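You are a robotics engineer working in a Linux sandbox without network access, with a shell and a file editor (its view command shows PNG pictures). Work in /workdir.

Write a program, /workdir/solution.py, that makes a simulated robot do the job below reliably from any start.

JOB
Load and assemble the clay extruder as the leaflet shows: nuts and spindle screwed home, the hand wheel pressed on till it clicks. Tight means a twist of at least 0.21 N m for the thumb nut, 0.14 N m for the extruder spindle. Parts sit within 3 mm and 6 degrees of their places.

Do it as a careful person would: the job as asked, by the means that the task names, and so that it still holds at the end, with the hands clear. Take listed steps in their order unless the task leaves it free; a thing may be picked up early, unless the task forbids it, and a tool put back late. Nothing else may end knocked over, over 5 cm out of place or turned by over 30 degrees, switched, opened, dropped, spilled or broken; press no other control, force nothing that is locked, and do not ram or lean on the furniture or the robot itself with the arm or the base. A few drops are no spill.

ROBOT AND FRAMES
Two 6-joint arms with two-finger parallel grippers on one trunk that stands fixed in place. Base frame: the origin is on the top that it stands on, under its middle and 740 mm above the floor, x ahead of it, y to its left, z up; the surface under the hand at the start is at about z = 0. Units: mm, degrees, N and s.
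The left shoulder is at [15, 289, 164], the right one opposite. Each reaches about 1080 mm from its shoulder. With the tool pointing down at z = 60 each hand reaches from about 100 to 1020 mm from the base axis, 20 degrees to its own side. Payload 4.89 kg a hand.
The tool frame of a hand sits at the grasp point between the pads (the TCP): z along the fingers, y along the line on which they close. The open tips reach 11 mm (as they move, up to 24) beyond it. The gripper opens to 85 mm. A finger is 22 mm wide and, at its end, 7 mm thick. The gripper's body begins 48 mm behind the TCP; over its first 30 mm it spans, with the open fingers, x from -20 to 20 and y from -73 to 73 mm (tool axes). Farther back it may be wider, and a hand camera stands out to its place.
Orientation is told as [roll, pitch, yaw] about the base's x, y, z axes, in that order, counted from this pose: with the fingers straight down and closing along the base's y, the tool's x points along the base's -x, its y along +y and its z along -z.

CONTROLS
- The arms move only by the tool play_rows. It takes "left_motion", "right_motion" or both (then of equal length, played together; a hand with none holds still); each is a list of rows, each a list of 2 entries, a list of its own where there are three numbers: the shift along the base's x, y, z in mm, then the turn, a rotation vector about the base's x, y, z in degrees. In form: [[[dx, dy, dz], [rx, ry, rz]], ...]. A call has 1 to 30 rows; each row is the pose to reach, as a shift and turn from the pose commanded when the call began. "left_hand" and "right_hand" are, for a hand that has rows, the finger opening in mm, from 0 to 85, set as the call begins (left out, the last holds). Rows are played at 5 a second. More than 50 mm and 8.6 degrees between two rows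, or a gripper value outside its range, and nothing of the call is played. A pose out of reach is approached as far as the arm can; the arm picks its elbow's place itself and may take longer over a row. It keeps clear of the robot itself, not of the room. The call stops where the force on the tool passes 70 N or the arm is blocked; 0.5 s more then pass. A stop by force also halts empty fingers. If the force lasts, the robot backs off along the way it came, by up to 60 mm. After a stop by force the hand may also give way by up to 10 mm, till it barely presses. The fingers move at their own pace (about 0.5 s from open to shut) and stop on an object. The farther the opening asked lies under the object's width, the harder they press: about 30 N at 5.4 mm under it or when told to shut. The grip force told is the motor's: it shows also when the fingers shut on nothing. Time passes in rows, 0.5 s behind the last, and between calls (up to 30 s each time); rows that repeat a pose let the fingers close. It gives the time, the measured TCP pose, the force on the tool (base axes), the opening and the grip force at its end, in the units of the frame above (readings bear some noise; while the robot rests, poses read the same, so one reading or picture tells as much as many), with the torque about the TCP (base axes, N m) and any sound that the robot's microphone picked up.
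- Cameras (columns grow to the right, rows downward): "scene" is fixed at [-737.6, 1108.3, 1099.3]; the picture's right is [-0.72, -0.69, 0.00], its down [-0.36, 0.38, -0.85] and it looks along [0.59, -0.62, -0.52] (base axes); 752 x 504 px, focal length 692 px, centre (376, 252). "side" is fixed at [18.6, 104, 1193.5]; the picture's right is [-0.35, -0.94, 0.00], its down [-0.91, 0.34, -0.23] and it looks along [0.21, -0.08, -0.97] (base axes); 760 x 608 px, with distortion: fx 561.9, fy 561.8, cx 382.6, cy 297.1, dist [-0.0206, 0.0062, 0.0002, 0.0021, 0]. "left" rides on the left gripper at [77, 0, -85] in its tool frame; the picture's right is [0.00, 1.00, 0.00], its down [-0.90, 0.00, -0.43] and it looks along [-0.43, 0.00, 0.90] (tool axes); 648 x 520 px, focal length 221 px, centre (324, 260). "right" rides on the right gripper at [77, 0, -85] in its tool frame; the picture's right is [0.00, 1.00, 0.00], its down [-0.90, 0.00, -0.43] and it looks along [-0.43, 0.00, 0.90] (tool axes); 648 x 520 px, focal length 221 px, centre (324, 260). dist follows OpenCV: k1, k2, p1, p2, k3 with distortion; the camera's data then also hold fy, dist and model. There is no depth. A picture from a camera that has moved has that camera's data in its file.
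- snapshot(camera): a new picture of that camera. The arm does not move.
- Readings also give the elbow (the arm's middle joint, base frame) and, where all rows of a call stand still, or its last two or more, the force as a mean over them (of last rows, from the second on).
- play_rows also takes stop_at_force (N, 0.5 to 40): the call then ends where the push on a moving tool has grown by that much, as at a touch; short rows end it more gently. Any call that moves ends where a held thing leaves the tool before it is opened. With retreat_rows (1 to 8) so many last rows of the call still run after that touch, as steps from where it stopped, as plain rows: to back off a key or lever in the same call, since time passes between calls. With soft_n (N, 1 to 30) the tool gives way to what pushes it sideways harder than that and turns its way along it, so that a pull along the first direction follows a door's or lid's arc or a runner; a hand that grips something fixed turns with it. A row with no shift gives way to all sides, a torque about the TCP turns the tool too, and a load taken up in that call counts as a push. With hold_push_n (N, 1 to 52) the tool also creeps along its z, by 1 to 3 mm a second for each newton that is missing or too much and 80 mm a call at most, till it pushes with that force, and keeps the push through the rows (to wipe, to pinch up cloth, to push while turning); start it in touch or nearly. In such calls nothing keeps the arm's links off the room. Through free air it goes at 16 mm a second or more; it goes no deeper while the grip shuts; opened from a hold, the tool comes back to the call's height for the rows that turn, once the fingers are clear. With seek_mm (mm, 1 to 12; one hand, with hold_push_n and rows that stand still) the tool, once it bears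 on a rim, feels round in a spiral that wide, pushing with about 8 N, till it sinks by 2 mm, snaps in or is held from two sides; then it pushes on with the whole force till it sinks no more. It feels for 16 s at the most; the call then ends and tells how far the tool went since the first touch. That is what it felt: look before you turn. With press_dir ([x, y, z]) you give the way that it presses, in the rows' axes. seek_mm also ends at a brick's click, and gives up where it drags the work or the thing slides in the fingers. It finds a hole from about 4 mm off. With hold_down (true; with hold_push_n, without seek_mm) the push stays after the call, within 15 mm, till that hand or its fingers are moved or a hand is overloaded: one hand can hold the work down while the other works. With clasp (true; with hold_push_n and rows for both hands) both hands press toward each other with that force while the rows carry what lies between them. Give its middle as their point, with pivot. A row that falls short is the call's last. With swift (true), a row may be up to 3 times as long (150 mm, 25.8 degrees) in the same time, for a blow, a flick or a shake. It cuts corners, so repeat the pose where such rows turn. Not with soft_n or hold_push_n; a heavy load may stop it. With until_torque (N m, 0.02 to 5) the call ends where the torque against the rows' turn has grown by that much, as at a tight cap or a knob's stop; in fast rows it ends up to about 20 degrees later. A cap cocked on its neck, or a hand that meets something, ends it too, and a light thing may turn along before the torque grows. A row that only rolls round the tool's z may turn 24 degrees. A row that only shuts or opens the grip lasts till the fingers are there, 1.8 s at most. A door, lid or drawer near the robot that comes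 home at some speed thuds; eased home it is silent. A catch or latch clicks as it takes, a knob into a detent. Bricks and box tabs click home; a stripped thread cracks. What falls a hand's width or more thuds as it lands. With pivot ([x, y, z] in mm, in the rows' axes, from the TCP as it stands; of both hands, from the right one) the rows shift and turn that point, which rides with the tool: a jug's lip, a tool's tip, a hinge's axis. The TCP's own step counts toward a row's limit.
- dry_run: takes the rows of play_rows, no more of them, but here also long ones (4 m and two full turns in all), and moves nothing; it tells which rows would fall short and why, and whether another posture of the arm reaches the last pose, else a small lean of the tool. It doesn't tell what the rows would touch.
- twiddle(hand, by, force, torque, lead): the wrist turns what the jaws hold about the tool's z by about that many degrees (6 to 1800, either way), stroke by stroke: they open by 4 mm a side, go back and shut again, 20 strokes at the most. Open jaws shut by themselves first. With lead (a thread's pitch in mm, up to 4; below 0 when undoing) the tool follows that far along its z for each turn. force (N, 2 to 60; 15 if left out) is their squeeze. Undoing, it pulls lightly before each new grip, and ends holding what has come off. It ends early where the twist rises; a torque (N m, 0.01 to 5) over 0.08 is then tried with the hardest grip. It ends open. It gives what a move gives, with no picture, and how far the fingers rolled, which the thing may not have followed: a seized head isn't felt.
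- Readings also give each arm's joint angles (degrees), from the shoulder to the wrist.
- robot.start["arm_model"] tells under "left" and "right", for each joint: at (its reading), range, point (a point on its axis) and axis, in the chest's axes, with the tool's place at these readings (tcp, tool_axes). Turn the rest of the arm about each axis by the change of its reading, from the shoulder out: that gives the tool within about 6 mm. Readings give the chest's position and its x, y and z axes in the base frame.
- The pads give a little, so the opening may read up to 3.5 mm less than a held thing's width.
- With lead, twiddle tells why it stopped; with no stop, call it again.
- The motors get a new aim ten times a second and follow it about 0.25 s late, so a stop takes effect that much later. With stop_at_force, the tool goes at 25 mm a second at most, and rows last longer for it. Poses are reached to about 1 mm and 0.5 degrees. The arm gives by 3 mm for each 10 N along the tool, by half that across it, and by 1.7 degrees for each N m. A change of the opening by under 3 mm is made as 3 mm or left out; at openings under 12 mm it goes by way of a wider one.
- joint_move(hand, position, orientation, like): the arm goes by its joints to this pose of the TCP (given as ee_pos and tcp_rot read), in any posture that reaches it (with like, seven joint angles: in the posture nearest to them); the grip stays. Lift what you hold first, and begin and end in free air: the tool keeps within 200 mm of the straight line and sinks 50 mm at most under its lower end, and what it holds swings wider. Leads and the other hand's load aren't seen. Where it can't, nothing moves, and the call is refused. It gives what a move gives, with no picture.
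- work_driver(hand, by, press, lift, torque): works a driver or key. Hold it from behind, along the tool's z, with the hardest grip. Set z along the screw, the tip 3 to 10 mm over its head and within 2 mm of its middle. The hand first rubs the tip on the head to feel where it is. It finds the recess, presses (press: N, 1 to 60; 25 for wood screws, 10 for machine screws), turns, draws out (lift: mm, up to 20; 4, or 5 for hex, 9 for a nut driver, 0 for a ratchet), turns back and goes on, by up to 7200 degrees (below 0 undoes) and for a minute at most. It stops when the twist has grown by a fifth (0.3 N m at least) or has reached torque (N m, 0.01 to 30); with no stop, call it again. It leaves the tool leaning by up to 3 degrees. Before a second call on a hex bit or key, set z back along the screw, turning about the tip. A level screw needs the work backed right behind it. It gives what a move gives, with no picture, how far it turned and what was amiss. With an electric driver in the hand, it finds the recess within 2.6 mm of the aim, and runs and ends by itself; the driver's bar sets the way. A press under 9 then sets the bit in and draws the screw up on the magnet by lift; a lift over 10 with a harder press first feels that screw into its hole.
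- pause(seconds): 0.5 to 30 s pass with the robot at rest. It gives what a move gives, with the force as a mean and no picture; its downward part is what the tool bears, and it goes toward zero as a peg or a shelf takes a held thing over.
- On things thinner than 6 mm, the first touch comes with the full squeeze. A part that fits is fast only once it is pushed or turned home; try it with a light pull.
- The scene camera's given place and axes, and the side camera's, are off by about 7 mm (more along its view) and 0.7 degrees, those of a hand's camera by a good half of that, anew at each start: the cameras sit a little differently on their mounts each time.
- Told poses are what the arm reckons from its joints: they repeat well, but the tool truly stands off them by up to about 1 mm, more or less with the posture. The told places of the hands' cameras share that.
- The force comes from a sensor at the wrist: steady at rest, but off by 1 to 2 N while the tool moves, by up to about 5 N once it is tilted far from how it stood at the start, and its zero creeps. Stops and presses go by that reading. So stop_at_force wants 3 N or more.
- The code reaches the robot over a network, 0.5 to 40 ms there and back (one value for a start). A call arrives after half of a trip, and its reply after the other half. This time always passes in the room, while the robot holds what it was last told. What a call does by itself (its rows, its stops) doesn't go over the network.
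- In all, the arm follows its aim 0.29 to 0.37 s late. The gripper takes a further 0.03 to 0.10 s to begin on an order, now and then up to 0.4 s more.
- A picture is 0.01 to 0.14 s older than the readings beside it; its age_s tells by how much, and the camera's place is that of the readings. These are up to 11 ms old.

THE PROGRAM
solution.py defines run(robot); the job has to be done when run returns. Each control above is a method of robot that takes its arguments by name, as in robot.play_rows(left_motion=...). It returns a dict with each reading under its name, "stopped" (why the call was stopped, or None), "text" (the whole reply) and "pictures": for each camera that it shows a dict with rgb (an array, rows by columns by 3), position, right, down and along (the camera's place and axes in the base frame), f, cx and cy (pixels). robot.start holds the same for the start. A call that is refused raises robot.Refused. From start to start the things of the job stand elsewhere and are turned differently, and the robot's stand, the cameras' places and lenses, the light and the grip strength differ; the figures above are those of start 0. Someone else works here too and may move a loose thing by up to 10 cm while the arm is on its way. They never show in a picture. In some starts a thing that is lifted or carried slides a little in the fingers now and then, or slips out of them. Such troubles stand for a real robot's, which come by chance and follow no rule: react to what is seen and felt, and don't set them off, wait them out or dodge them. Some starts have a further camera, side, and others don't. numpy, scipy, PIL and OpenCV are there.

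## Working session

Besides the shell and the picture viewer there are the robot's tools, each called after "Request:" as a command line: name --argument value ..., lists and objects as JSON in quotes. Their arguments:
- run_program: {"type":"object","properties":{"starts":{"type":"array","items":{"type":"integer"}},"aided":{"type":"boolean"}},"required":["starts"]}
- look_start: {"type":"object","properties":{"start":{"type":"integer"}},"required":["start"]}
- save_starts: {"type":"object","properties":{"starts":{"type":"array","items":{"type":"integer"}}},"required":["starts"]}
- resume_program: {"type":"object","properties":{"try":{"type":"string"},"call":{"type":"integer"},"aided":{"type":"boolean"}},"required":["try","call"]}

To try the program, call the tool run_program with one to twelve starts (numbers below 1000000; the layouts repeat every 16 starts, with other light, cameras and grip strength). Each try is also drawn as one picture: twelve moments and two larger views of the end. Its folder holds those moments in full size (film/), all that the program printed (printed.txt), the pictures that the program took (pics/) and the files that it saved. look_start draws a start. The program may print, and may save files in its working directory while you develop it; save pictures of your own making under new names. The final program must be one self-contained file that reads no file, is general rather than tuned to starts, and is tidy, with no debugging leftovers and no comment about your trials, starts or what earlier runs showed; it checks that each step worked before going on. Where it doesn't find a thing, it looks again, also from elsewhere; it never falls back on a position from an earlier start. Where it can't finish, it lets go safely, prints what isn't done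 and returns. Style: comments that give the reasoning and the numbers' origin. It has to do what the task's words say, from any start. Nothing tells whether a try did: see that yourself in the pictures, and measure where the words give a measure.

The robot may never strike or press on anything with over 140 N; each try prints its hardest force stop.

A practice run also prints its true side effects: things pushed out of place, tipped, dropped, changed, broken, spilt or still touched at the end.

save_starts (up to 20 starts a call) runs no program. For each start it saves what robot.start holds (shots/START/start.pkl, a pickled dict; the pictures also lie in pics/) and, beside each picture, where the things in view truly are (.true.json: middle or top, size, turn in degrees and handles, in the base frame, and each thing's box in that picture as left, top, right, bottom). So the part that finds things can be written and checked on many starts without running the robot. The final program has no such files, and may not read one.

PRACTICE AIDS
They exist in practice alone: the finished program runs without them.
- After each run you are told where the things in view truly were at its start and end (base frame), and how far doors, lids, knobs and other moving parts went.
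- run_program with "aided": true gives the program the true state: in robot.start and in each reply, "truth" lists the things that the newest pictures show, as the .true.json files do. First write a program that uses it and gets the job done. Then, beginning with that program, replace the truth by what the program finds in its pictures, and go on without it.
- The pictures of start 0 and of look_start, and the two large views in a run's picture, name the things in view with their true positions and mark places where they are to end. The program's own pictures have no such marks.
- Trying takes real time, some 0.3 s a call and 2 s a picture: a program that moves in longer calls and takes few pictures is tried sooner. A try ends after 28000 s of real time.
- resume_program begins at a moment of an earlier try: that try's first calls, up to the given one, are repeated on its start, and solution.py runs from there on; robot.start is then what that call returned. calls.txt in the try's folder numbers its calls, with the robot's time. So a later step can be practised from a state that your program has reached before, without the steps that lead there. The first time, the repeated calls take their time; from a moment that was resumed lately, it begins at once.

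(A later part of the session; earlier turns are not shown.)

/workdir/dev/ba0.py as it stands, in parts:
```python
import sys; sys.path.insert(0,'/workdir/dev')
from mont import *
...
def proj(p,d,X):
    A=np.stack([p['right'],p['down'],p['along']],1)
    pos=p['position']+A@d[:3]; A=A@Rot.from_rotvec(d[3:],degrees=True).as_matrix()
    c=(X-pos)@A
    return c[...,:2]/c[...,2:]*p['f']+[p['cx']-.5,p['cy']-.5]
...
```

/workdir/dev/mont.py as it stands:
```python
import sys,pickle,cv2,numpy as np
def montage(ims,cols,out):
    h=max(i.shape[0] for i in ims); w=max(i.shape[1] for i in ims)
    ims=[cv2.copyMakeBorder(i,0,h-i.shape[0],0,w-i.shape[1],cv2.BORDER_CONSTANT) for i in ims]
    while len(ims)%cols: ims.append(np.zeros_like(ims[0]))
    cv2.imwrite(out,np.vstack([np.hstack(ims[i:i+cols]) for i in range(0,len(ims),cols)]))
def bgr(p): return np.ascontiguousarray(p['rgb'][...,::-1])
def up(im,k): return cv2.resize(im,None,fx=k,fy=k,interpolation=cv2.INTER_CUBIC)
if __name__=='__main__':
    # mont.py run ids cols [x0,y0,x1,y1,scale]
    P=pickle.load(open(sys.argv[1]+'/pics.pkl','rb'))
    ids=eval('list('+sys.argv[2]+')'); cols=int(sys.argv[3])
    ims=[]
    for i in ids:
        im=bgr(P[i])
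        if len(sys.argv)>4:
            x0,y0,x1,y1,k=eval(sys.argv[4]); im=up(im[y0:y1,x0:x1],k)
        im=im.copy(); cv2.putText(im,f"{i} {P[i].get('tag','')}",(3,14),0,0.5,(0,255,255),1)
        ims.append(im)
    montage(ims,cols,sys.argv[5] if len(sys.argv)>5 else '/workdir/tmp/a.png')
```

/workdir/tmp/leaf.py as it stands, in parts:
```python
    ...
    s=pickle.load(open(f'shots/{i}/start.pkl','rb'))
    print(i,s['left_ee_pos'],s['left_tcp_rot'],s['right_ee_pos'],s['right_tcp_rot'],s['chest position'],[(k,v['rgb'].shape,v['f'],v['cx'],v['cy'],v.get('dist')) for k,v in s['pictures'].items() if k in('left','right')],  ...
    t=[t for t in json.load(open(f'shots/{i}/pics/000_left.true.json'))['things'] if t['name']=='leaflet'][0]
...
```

Request:
run_program --starts '[0]' --aided true

```text
start 0: the program ran to its end; ended at 43 s after 40 calls; force stops 0; side effects: none; picture: runs/004_start0/film.png
truly, at the start (base frame, mm): star die middle [95.0, 28.0, 6.0], turned 18.0 degrees; extruder barrel middle [429.0, 5.0, 37.0], turned -76.0 degrees; pink clay billet middle [293.0, 327.0, 11.0], turned -26.0 degrees; yellow clay billet middle [316.0, 74.0, 11.0], turned 41.0 degrees; extruder piston middle [339.0, -209.0, 10.0], turned 179.0 degrees; extruder yoke middle [496.0, -122.0, 5.0], turned 176.0 degrees; thumb nut middle [235.0, -247.0, 8.0], turned -174.0 degrees; thumb nut middle [402.0, -520.0, 8.0], turned 71.0 degrees; extruder spindle middle [154.0, -136.0, 11.0], turned 167.0 degrees; hand wheel middle [401.0, -296.0, 10.0], turned 28.0 degrees; leaflet middle [603.0, 189.0, 133.0], turned -97.0 degrees; spindle rest middle [295.0, -420.0, 12.0], turned -90.0 degrees; blue clay billet middle [335.0, 240.0, 11.0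], turned -90.0 degrees
truly, at the end (base frame, mm): star die middle [95.0, 28.0, 6.0], turned 18.0 degrees; extruder barrel middle [429.0, 5.0, 37.0], turned -76.0 degrees; pink clay billet middle [293.0, 327.0, 11.0], turned -26.0 degrees; yellow clay billet middle [316.0, 74.0, 11.0], turned 41.0 degrees; extruder piston middle [339.0, -209.0, 10.0], turned 179.0 degrees; extruder yoke middle [496.0, -122.0, 5.0], turned 176.0 degrees; thumb nut middle [235.0, -247.0, 8.0], turned -174.0 degrees; thumb nut middle [402.0, -520.0, 8.0], turned 71.0 degrees; extruder spindle middle [154.0, -136.0, 11.0], turned 167.0 degrees; hand wheel middle [401.0, -296.0, 10.0], turned 28.0 degrees; blue clay billet middle [335.0, 240.0, 11.0], turned -90.0 degrees; ribbon die middle [235.0, 135.0, 6.0], turned -90.0 degrees; leaflet middle [603.0, 189.0, 133.0], turned -97.0 degrees; spindle rest middle [295.0, -420.0, 12.0], turned -90.0 degrees
eaches the last pose from here)', 'pictures': {}} 0.13
go [330.0, -330.0, 330.0] r t 1.9 [329.7, -330.0, 330.1] [0.1, -0.1, 0.0] F [0.1, 0.6, 0.1] T [-0.09, 0.01, 0.0] op 85.1 0.0  
go [330.0, -60.0, 400.0] l t 4.1 [330.0, -60.1, 400.0] [-59.5, -0.3, 0.3] F [0.0, -1.6, 0.0] T [0.19, 0.04, -0.02] op 85.1 0.1  
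snap 0 left hand
go [330.0, -60.0, 400.0] l t 7.5 [330.2, -59.9, 400.8] [0.0, -0.1, -90.1] F [-0.3, -1.0, -0.1] T [0.13, -0.02, -0.03] op 85.1 0.0  
go [300.0, -120.0, 380.0] l t 10.3 [299.9, -119.3, 380.4] [0.2, -64.9, -90.3] F [-0.1, -1.1, 0.4] T [0.16, 0.01, -0.01] op 85.1 0.2  
snap 1 left hand
go [330.0, -330.0, 330.0] r t 13.7 [330.1, -330.1, 329.9] [0.2, 0.0, 90.1] F [-0.2, 0.0, -0.1] T [-0.01, -0.02, 0.0] op 85.1 0.0  
snap 2 left hand
snap 3 side 
go [330.0, -330.0, 330.0] r t 15.3 [330.1, -330.1, 329.9] [0.2, 0.0, 90.1] F [-0.2, 0.3, 0.0] T [-0.05, -0.03, 0.0] op 35.1 0.0  
snap 4 left hand
go [330.0, -330.0, 330.0] r t 19.7 [330.2, -330.2, 329.6] [0.1, 0.0, -44.9] F [-0.5, 0.4, 0.7] T [-0.05, -0.06, 0.0] op 35.1 0.0  
go [330.0, -330.0, 330.0] r t 21.9 [330.2, -330.1, 329.7] [0.0, 0.0, -89.9] F [-0.1, 0.1, 0.4] T [-0.01, -0.01, 0.0] op 35.1 0.1  
snap 5 left hand
go [330.0, 100.0, 330.0] l t 24.3 [329.9, 100.3, 330.1] [-0.1, -0.3, -90.3] F [-0.2, -0.2, -0.5] T [0.02, -0.02, 0.02] op 85.1 0.1  
go [330.0, 250.0, 330.0] l t 27.3 [329.9, 250.3, 329.8] [-0.2, -0.2, 0.3] F [0.0, -0.9, -0.5] T [0.12, -0.03, 0.0] op 85.1 0.1  
go [330.0, -200.0, 330.0] r t 32.5 [330.2, -200.4, 330.1] [0.0, 0.3, 89.9] F [-1.0, -0.4, 0.1] T [0.05, -0.14, 0.0] op 35.1 0.1  
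go [230.0, -100.0, 300.0] r t 35.1 [230.3, -99.9, 300.3] [0.1, -0.2, 150.0] F [-0.2, -0.4, 0.0] T [0.05, -0.04, 0.0] op 35.1 0.0  
snap 6 right mast
go [200.0, 0.0, 250.0] r t 36.9 [199.6, -0.1, 249.4] [0.0, -0.1, 180.0] F [-0.3, -0.1, 0.3] T [0.0, -0.04, -0.01] op 35.1 0.0  
snap 7 right mast
go [150.0, 0.0, 160.0] r t 38.7 [150.2, -0.0, 160.6] [0.1, -29.8, -179.9] F [-0.1, 0.0, 0.3] T [-0.01, -0.04, 0.01] op 35.1 0.0  
snap 8 right mast
go [130.0, -130.0, 160.0] r t 41.1 [130.2, -129.7, 159.6] [-0.1, -30.0, 130.2] F [-0.7, 0.4, -0.3] T [-0.01, -0.07, -0.03] op 35.1 0.1  
snap 9 right mast
go [60.0, -170.0, 160.0] r t 42.5 [91.3, -151.7, 159.5] [0.0, -29.9, 108.1] F [0.3, -0.3, 0.3] T [0.04, 0.04, 0.01] op 35.1 0.0  {'right hand out of reach, approached as far as the arm can': "row 4 (row 4: the arm would meet the robot's body; short by 9.0 mm and 5.0 degrees)"}
snap 10 right mast
snap 11 scene
```

```bash
cd /workdir; d=$(ls -d runs/* | tail -1); cat $d/printed.txt | cut -c1-1100; python3 dev/mont.py $d "range(12)" 3
```

```text
DRY right [([300, -300, 250], [0, 0, 0]), ([300, -300, 25], [0, 0, 0])] {'stopped': None, 'text': 'every row is in reach', 'every row is in reach': '', 'pictures': {}} 0.11
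DRY right [([188, -457, 250], [0, 0, 0]), ([188, -457, 25], [0, 0, 0])] {'stopped': None, 'text': "right hand would fall short: row 1, 2 (row 1: the arm would meet the robot's body; short by 75.0 mm and 0.0 degrees; no clear posture reaches the last pose from here; it does with the tool turned by [0.0, 30.0, 0.0] degrees about the base axes)", 'right hand would fall short': "row 1, 2 (row 1: the arm would meet the robot's body; short by 75.0 mm and 0.0 degrees; no clear posture reaches the last pose from here; it does with the tool turned by [0.0, 30.0, 0.0] degrees about the base axes)", 'pictures': {}} 0.22
DRY right [([214, -484, 250], [0, 0, 0]), ([214, -484, 25], [0, 0, 0])] {'stopped': None, 'text': "right hand would fall short: row 1, 2 (row 1: the arm would meet the robot's body; short by 26.0 mm and 0.0 degrees; no clear posture reaches the last pose from here; it does with the tool turned by [0.0, 30.0, 0.0] degrees about the base axes)", 'right hand would fall short': "row 1, 2 (row 1: the arm would meet the robot's body; short by 26.0 mm and 0.0 degrees; no clear posture reaches the last pose from here; it does with the tool turned by [0.0, 30.0, 0.0] degrees about the base axes)", 'pictures': {}} 0.13
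DRY right [([245, -412, 250], [0, 0, 0]), ([245, -412, 25], [0, 0, 0])] {'stopped': None, 'text': "right hand would fall short: row 1, 2 (row 1: the arm would meet the robot's body; short by 12.0 mm and 0.0 degrees; no clear posture reaches the last pose from here; it does with the tool turned by [-15.0, 0.0, 0.0] degrees about the base axes)", 'right hand would fall short': "row 1, 2 (row 1: the arm would meet the robot's body; short by 12.0 mm and 0.0 degrees; no clear posture reaches the last pose from here; it does with the tool turned by [-15.0, 0.0, 0.0] degrees about the base axes)", 'pictures': {}} 0.12
DRY right [([280, -412, 250], [0, 0, 0]), ([280, -412, 25], [0, 0, 0])] {'stopped': None, 'text': "right hand would fall short: row 2 (row 2: the arm would meet the robot's body; short by 32.0 mm and 0.0 degrees; no clear posture reaches the last pose from here; it does with the tool turned by [-11.0, 11.0, 0.0] degrees about the base axes)", 'right hand would fall short': "row 2 (row 2: the arm would meet the robot's body; short by 32.0 mm and 0.0 degrees; no clear posture reaches the last pose from here; it does with the tool turned by [-11.0, 11.0, 0.0] degrees about the base axes)", 'pictures': {}} 0.08
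DRY right [([280, -412, 250], [0, 0, 170]), ([280, -412, 25], [0, 0, 170])] {'stopped': None, 'text': 'right hand would fall short: row 1, 2 (row 1: joint 6 at its end (1 is at the shoulder); short by 34.0 mm and 23.0 degrees; no clear posture reaches the last pose from here; it does with the tool turned by [-12.0, -9.0, 0.0] degrees about the base axes)', 'right hand would fall short': 'row 1, 2 (row 1: joint 6 at its end (1 is at the shoulder); short by 34.0 mm and 23.0 degrees; no clear posture reaches the last pose from here; it does with the tool turned by [-12.0, -9.0, 0.0] degrees about the base axes)', 'pictures': {}} 0.1
DRY right [([95, 28, 250], [0, 0, 0]), ([95, 28, 25], [0, 0, 0])] {'stopped': None, 'text': "right hand would fall short: row 2 (row 2: the arm would meet the robot's body; short by 25.0 mm and 0.0 degrees; no clear posture reaches the last pose from here; it does with the tool turned by [-15.0, 0.0, 0.0] degrees about the base axes)", 'right hand would fall short': "row 2 (row 2: the arm would meet the robot's body; short by 25.0 mm and 0.0 degrees; no clear posture reaches the last pose from here; it does with the tool turned by [-15.0, 0.0, 0.0] degrees about the base axes)", 'pictures': {}} 0.1
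DRY right [([200, 28, 250], [0, 0, 170]), ([95, 28, 250], [0, 0, 170]), ([95, 28, 25], [0, 0, 170])] {'stopped': None, 'text': 'every row is in reach', 'every row is in reach': '', 'pictures': {}} 0.08
DRY right [([200, 28, 250], [0, 0, 170]), ([0, 0, 250], [0, 0, 170]), ([0, 0, 25], [0, 0, 170])] {'stopped': None, 'text': "right hand would fall short: row 2, 3 (row 2: the arm would meet the robot's body; short by 19.0 mm and 0.0 degrees; no clear posture reaches the last pose from here)", 'right hand would fall short': "row 2, 3 (row 2: the arm would meet the robot's body; short by 19.0 mm and 0.0 degrees; no clear posture reaches the last pose from here)", 'pictures': {}} 0.17
DRY left [([200, 28, 250], [0, 0, -170]), ([95, 28, 250], [0, 0, -170]), ([95, 28, 25], [0, 0, -170])] {'stopped': None, 'text': 'every row is in reach', 'every row is in reach': '', 'pictures': {}} 0.08
DRY left [([200, 28, 250], [0, 0, -100]), ([95, 28, 250], [0, 0, -100]), ([95, 28, 25], [0, 0, -100])] {'stopped': None, 'text': "left hand would fall short: row 3 (row 3: the arm would meet the robot's body; short by 35.0 mm and 0.0 degrees; no clear posture reaches the last pose from here)", 'left hand would fall short': "row 3 (row 3: the arm would meet the robot's body; short by 35.0 mm and 0.0 degrees; no clear posture reaches the last pose from here)", 'pictures': {}} 0.11
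DRY left [([300, -300, 250], [0, 0, -90]), ([188, -457, 150], [0, 0, -90]), ([188, -457, 25], [0, 0, -90])] {'stopped': None, 'text': 'left hand would fall short: row 2, 3 (row 2: the arm would meet the other arm; short by 49.0 mm and 0.0 degrees; no clear posture reaches the last pose from here)', 'left hand would fall short': 'row 2, 3 (row 2: the arm would meet the other arm; short by 49.0 mm and 0.0 degrees; no clear posture reaches the last pose from here)', 'pictures': {}} 0.13
go [330.0, -330.0, 330.0] r t 1.9 [329.7, -330.0, 330.1] [0.1, -0.1, 0.0] F [0.1, 0.6, 0.1] T [-0.09, 0.01, 0.0] op 85.1 0.0  
go [330.0, -60.0, 400.0] l t 4.1 [330.0, -60.1, 400.0] [-59.5, -0.3, 0.3] F [0.0, -1.6, 0.0] T [0.19, 0.04, -0.02] op 85.1 0.1  
snap 0 left hand
go [330.0, -60.0, 400.0] l t 7.5 [330.2, -59.9, 400.8] [0.0, -0.1, -90.1] F [-0.3, -1.0, -0.1] T [0.13, -0.02, -0.03] op 85.1 0.0  
go [300.0, -120.0, 380.0] l t 10.3 [299.9, -119.3, 380.4] [0.2, -64.9, -90.3] F [-0.1, -1.1, 0.4] T [0.16, 0.01, -0.01] op 85.1 0.2  
snap 1 left hand
go [330.0, -330.0, 330.0] r t 13.7 [330.1, -330.1, 329.9] [0.2, 0.0, 90.1] F [-0.2, 0.0, -0.1] T [-0.01, -0.02, 0.0] op 85.1 0.0  
snap 2 left hand
snap 3 side 
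go [330.0, -330.0, 330.0] r t 15.3 [330.1, -330.1, 329.9] [0.2, 0.0, 90.1] F [-0.2, 0.3, 0.0] T [-0.05, -0.03, 0.0] op 35.1 0.0  
snap 4 left hand
go [330.0, -330.0, 330.0] r t 19.7 [330.2, -330.2, 329.6] [0.1, 0.0, -44.9] F [-0.5, 0.4, 0.7] T [-0.05, -0.06, 0.0] op 35.1 0.0  
go [330.0, -330.0, 330.0] r t 21.9 [330.2, -330.1, 329.7] [0.0, 0.0, -89.9] F [-0.1, 0.1, 0.4] T [-0.01, -0.01, 0.0] op 35.1 0.1  
snap 5 left hand
go [330.0, 100.0, 330.0] l t 24.3 [329.9, 100.3, 330.1] [-0.1, -0.3, -90.3] F [-0.2, -0.2, -0.5] T [0.02, -0.02, 0.02] op 85.1 0.1  
go [330.0, 250.0, 330.0] l t 27.3 [329.9, 250.3, 329.8] [-0.2, -0.2, 0.3] F [0.0, -0.9, -0.5] T [0.12, -0.03, 0.0] op 85.1 0.1  
go [330.0, -200.0, 330.0] r t 32.5 [330.2, -200.4, 330.1] [0.0, 0.3, 89.9] F [-1.0, -0.4, 0.1] T [0.05, -0.14, 0.0] op 35.1 0.1  
go [230.0, -100.0, 300.0] r t 35.1 [230.3, -99.9, 300.3] [0.1, -0.2, 150.0] F [-0.2, -0.4, 0.0] T [0.05, -0.04, 0.0] op 35.1 0.0  
snap 6 right mast
go [200.0, 0.0, 250.0] r t 36.9 [199.6, -0.1, 249.4] [0.0, -0.1, 180.0] F [-0.3, -0.1, 0.3] T [0.0, -0.04, -0.01] op 35.1 0.0  
snap 7 right mast
go [150.0, 0.0, 160.0] r t 38.7 [150.2, -0.0, 160.6] [0.1, -29.8, -179.9] F [-0.1, 0.0, 0.3] T [-0.01, -0.04, 0.01] op 35.1 0.0  
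snap 8 right mast
go [130.0, -130.0, 160.0] r t 41.1 [130.2, -129.7, 159.6] [-0.1, -30.0, 130.2] F [-0.7, 0.4, -0.3] T [-0.01, -0.07, -0.03] op 35.1 0.1  
snap 9 right mast
go [60.0, -170.0, 160.0] r t 42.5 [91.3, -151.7, 159.5] [0.0, -29.9, 108.1] F [0.3, -0.3, 0.3] T [0.04, 0.04, 0.01] op 35.1 0.0  {'right hand out of reach, approached as far as the arm can': "row 4 (row 4: the arm would meet the robot's body; short by 9.0 mm and 5.0 degrees)"}
snap 10 right mast
snap 11 scene 
```

View /workdir/tmp/a.png

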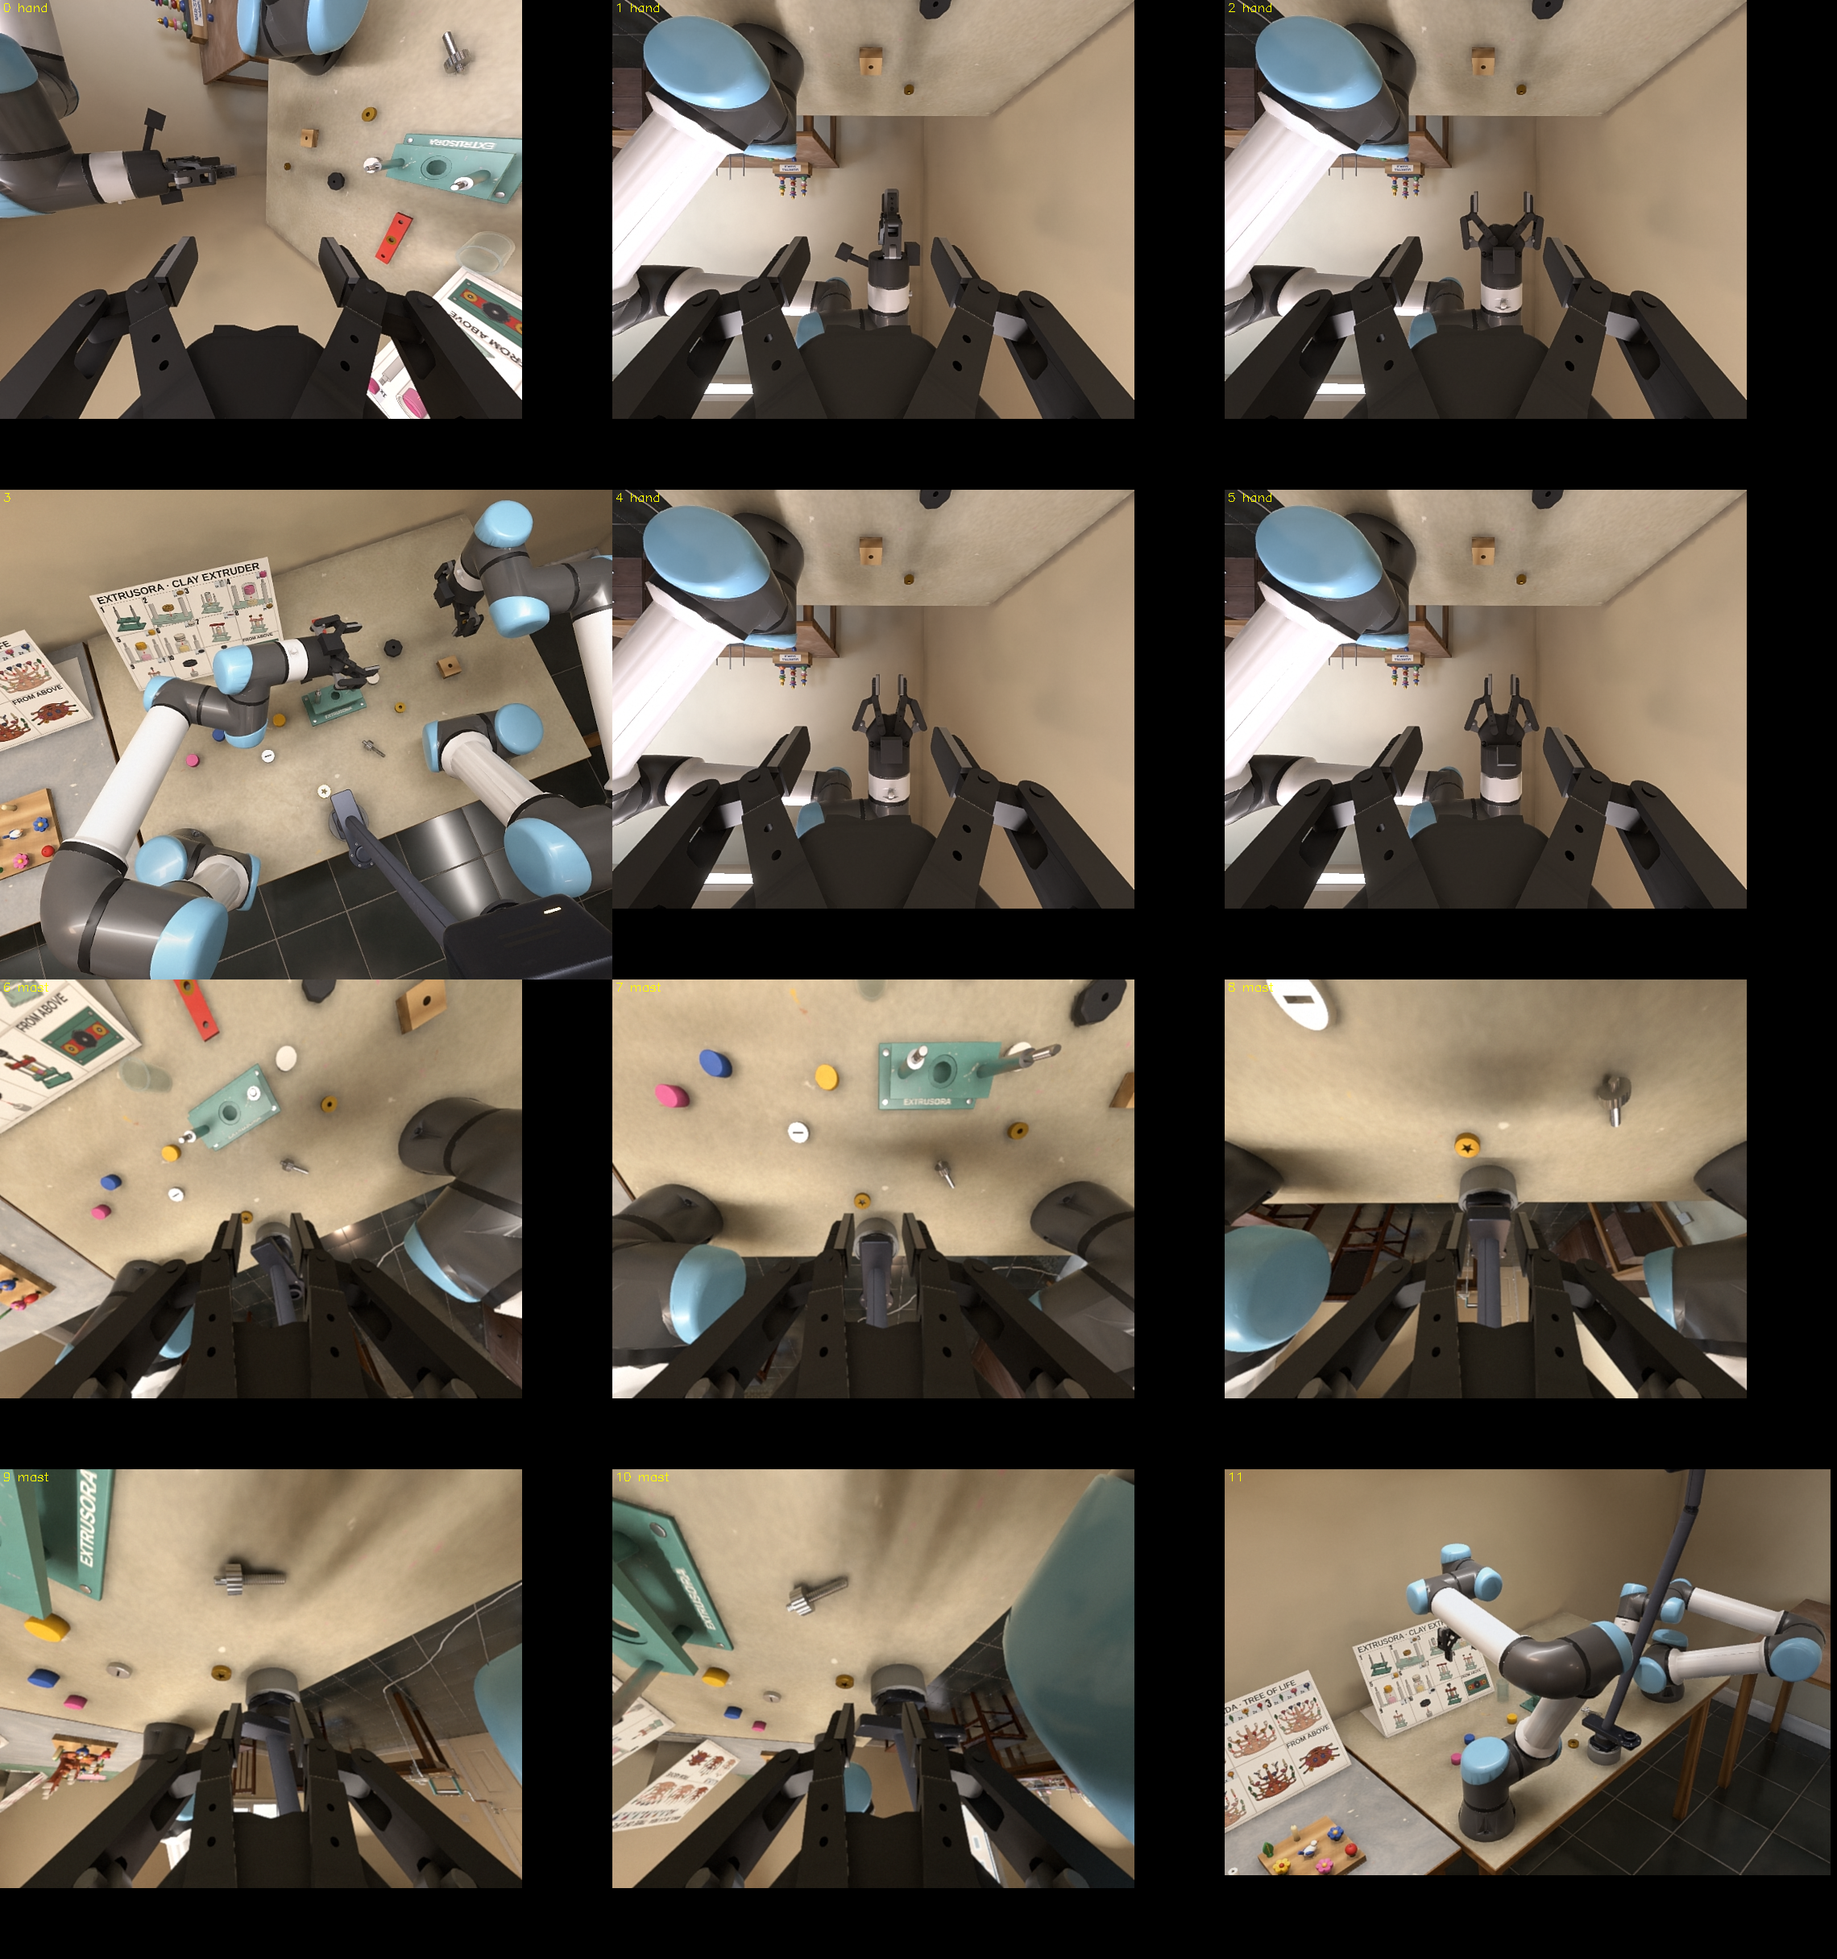

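```bash
cd /workdir; cat > tmp/hand.py <<'EOF'
import sys; sys.path.insert(0,'/workdir/dev')
from mont import *; from ex import ori
P=pickle.load(open('/workdir/runs/004_start0/pics.pkl','rb'))
outs=[]
for i,ax in [(0,0),(1,0),(2,1),(4,1),(5,1)]:
    p=P[i]; s=p['state']; R=ori(s['right_tcp_rot']); t=np.array(s['right_ee_pos'])
    U,V=np.meshgrid(np.arange(-130,130,.4),np.arange(-260,50,.4))
    X=t+U[...,None]*R[:,ax]+V[...,None]*R[:,2]
    A=np.stack([p['right'],p['down'],p['along']],1); c=(X-p['position'])@A
    m=(c[...,:2]/c[...,2:]*p['f']+[p['cx']-.5,p['cy']-.5]).astype(np.float32)
    im=cv2.remap(bgr(p),m[...,0],m[...,1],cv2.INTER_CUBIC); im=(255*(im/255.)**.6).astype(np.uint8)
    for u in range(-120,130,20):
        cv2.line(im,(int((u+130)/.4),0),(int((u+130)/.4),2000),(0,255,0) if u else (0,0,255),1); cv2.putText(im,str(u),(int((u+130)/.4),12),0,.4,(255,0,0))
    for v in range(-260,50,20):
        cv2.line(im,(0,int((v+260)/.4)),(2000,int((v+260)/.4)),(0,255,0) if v else (0,0,255),1); cv2.putText(im,str(v),(0,int((v+260)/.4)),0,.4,(255,0,0))
    outs.append(im); print((p['position']-t)@R)
montage(outs,3,'tmp/a.png')
EOF
python3 tmp/hand.py
```

```text
[  76.9         341.8953054  -111.60345041]
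[ 29.3        319.62796207 -15.74216823]
[-319.55100056   28.99939301  -16.29887253]
[-319.55100056   28.99939301  -16.29887253]
[319.55117509 -29.0423225  -16.6       ]
```

View /workdir/tmp/a.png

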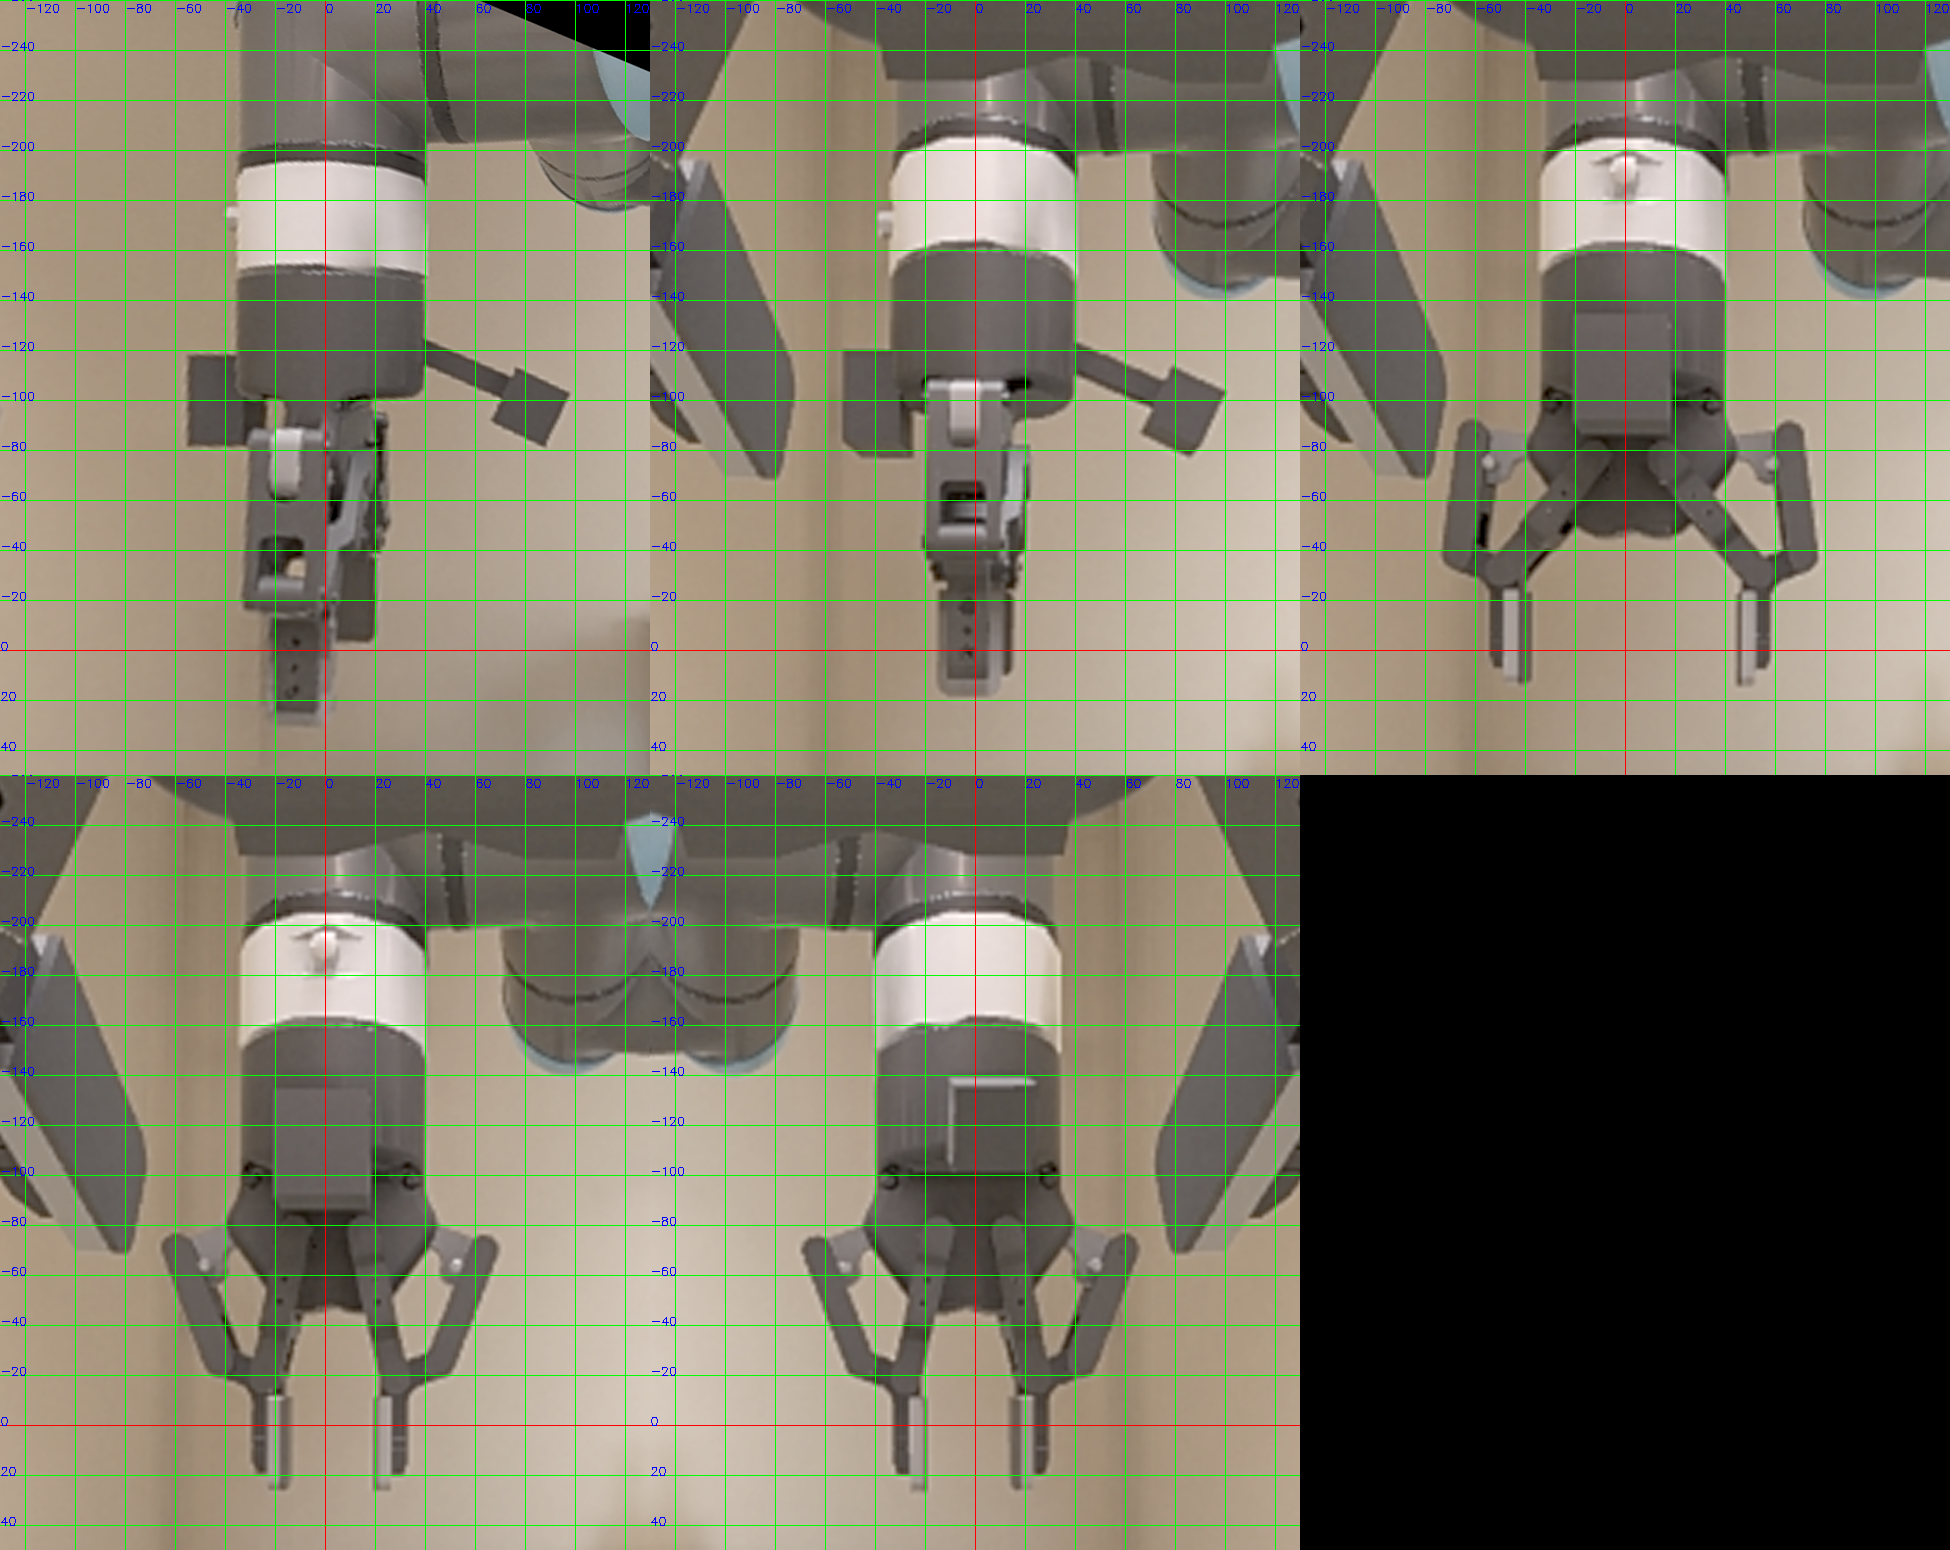

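```bash
cd /workdir; cat > dev/ba1.py <<'EOF'
import sys; sys.path.insert(0,'/workdir/dev')
from mont import *
from scipy.spatial.transform import Rotation as Rot
from scipy.ndimage import map_coordinates
P=pickle.load(open(sys.argv[1]+'/pics.pkl','rb')); P=[p for p in P if p['tag']=='stand']
q0=dict(cx=315.4,cy=-83.1,yaw=0,bL=80,bW=44,bT=8,sL=66,sW=30,sz=66,sb=56,pp=50,pz=141,tz=168,pr=8,tr=4,hr=11,hz=63,grow=0.)
names=list(q0)
def solids(q): return [('b',(0,0,q['bT']/2),(q['bW'],q['bL'],q['bT']/2)),('b',(0,0,(q['sz']+q['sb'])/2),(q['sW'],q['sL'],(q['sz']-q['sb'])/2))]+\
   [('r',(0,s*q['pp'],q['pz']/2),(q['pr'],q['pr'],q['pz']/2)) for s in(-1,1)]+[('r',(0,s*q['pp'],q['tz']/2),(q['tr'],q['tr'],q['tz']/2)) for s in(-1,1)]
def edges(q,eye):
    Ps,Ts,K=[],[],[]
    for j,(k,c,h) in enumerate(solids(q)):
        c=np.array(c,float);h=np.array(h,float)
        if k=='b':
            for ax in(0,1):
                for s in(-1,1):
                    for t in(-1,1):
                        n=40 if ax else 20
                        p=np.zeros((n,3)); p[:,ax]=np.linspace(-.92,.92,n); p[:,1-ax]=s; p[:,2]=t
                        Ps.append(c+p*h); Ts.append(np.tile(np.eye(3)[ax],(n,1))); K+=[j*10+(t>0)]*n
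        else:
            a=np.linspace(0,2*np.pi,24,endpoint=False); o=np.stack([np.cos(a),np.sin(a),0*a],1)
            Ps.append(c+o*h+[0,0,h[2]]); Ts.append(np.cross([0,0,1],o)); K+=[j*10]*24
            if j<4:
              e=(eye-c)[:2]; b=np.arctan2(e[1],e[0]); w=np.arccos(min(1,h[0]/np.hypot(*e)))
              for s in(-1,1):
                o=np.array([np.cos(b+s*w),np.sin(b+s*w),0]); z=np.linspace(95,138,10)
                Ps.append(c*[1,1,0]+o*h[0]+z[:,None]*[0,0,1]); Ts.append(np.tile([0,0,s*1.],(10,1))); K+=[j*10+2]*10
    a=np.linspace(0,2*np.pi,24,endpoint=False); o=np.stack([np.cos(a),np.sin(a),0*a],1)
    Ps.append(o*q['hr']+[0,0,q['hz']]); Ts.append(np.cross([0,0,1],o)); K+=[99]*24
    return np.vstack(Ps),np.vstack(Ts),np.array(K)
def inside(q,X,m=0.3):
    r=np.zeros(X.shape[:-1],bool)
    for k,c,h in solids(q):
        d=X-c
        r|=(np.abs(d)<np.array(h)-m).all(-1) if k=='b' else (np.hypot(d[...,0],d[...,1])<h[0]-m)&(np.abs(d[...,2])<h[2]-m)
    return r
def frame(p,x):
    q=dict(zip(names,x[6:]))
    A=np.stack([p['right'],p['down'],p['along']],1); pos=p['position']+A@x[:3]; A=A@Rot.from_rotvec(x[3:6],degrees=True).as_matrix()
    Rz=Rot.from_euler('z',q['yaw'],degrees=True).as_matrix()
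    return q,Rz.T@(pos-[q['cx'],q['cy'],0]),Rz.T@A
def pr(p,eye,A,X):
    c=(X-eye)@A; return c[...,:2]/c[...,2:]*p['f']+[p['cx']-.5,p['cy']-.5]
x=np.r_[-0.34,-1.26,-1.55,0.17,-0.36,0.24,[q0[n] for n in names]]
fixed=sys.argv[2].split(',') if len(sys.argv)>2 else []
for reach in (3,2,2,1.5,1.5,1.5):
    data=[]
    for p in P:
        q,eye,A=frame(p,x); X,T,K=edges(q,eye)
        d=eye-X; d/=np.linalg.norm(d,axis=1)[:,None]
        vis=~inside(q,X[:,None]+d[:,None]*np.arange(1,200,1.)[None,:,None]).any(1)|(K==99)
        u=pr(p,eye,A,X); t=pr(p,eye,A,X+.1*T)-u; n=np.stack([t[:,1],-t[:,0]],1); n/=np.linalg.norm(n,axis=1)[:,None]
        # outward sign
        vis&=(u[:,1]>4)&(u[:,1]<296)
        ts=np.arange(-reach-.5,reach+.51,.25); S=u[:,None]+n[:,None]*ts[None,:,None]
        im=cv2.GaussianBlur(p['rgb'].astype(np.float32),(0,0),.6)
        prof=np.stack([map_coordinates(im[...,c],[S[...,1],S[...,0]],order=3) for c in range(3)],-1)
        g=np.linalg.norm(prof[:,2:]-prof[:,:-2],axis=-1); k=g.argmax(1); ok=vis&(k>0)&(k<g.shape[1]-1)&(g.max(1)>5)
        k=np.clip(k,1,g.shape[1]-2); i=np.arange(len(k)); a,b,c=g[i,k-1],g[i,k],g[i,k+1]
        off=ts[k+1]+.25*.5*(a-c)/np.minimum(a-2*b+c,-1e-6)
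        br=np.sign((prof[i,k+2]-prof[i,k]).sum(1))
        data.append((p,ok,n,u+n*off[:,None],K,br))
    def res(x):
        r=[]
        for p,ok,n,tg,K,br in data:
            q,eye,A=frame(p,x); X,T,K=edges(q,eye); r.append((((pr(p,eye,A,X)-tg)*n).sum(1)+q['grow']*br)[ok])
        return np.concatenate(r)
    for it in range(4):
        r=res(x); J=np.stack([(res(x+e*1e-3)-r)/1e-3 for e in np.eye(len(x))],1); w=1/(1+(r/.3)**2)
        lam=np.r_[np.ones(6)*1e-3,[1e9 if n in fixed else 1e-3 for n in names]]
        x=x-np.linalg.solve(J.T@(J*w[:,None])+np.diag(lam),J.T@(w*r))
print(x[:6].round(2),dict(zip(names,x[6:].round(2).tolist())),np.median(abs(r)),len(r))
Ks=np.concatenate([d[4][d[1]] for d in data])
for k in np.unique(Ks): print(k,(Ks==k).sum(),np.median(abs(r[Ks==k])).round(2),end=' | ')
outs=[]
for p,ok,n,tg,K,br in data:
    q,eye,A=frame(p,x); X,T,K=edges(q,eye); u=pr(p,eye,A,X); im=up(bgr(p),4)
    for a in u[ok]: cv2.circle(im,tuple(((a+.5)*4).astype(int).tolist()),1,(0,0,255),-1)
    c=((u.mean(0))*4).astype(int); outs.append(im[max(0,c[1]-300):c[1]+300,c[0]-330:c[0]+330])
montage(outs[::2]+outs[-1:],3,'/workdir/tmp/a.png')
EOF
python3 dev/ba1.py runs/003_start0
```

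```text
[-2.85 -2.02 -1.    0.09 -0.32  0.29] {'cx': 315.57, 'cy': -85.49, 'yaw': -0.01, 'bL': 78.91, 'bW': 43.7, 'bT': 5.97, 'sL': 65.74, 'sW': 30.04, 'sz': 66.09, 'sb': 54.63, 'pp': 49.98, 'pz': 140.28, 'tz': 168.44, 'pr': 7.55, 'tr': 3.17, 'hr': 11.59, 'hz': 63.31, 'grow': 0.16} 0.28411710591356054 4733
0 311 0.15 | 1 1066 0.24 | 10 299 0.18 | 11 1284 0.29 | 20 243 0.42 | 22 184 0.43 | 30 252 0.42 | 32 223 0.48 | 40 239 0.43 | 50 303 0.26 | 99 329 0.18 | 
```

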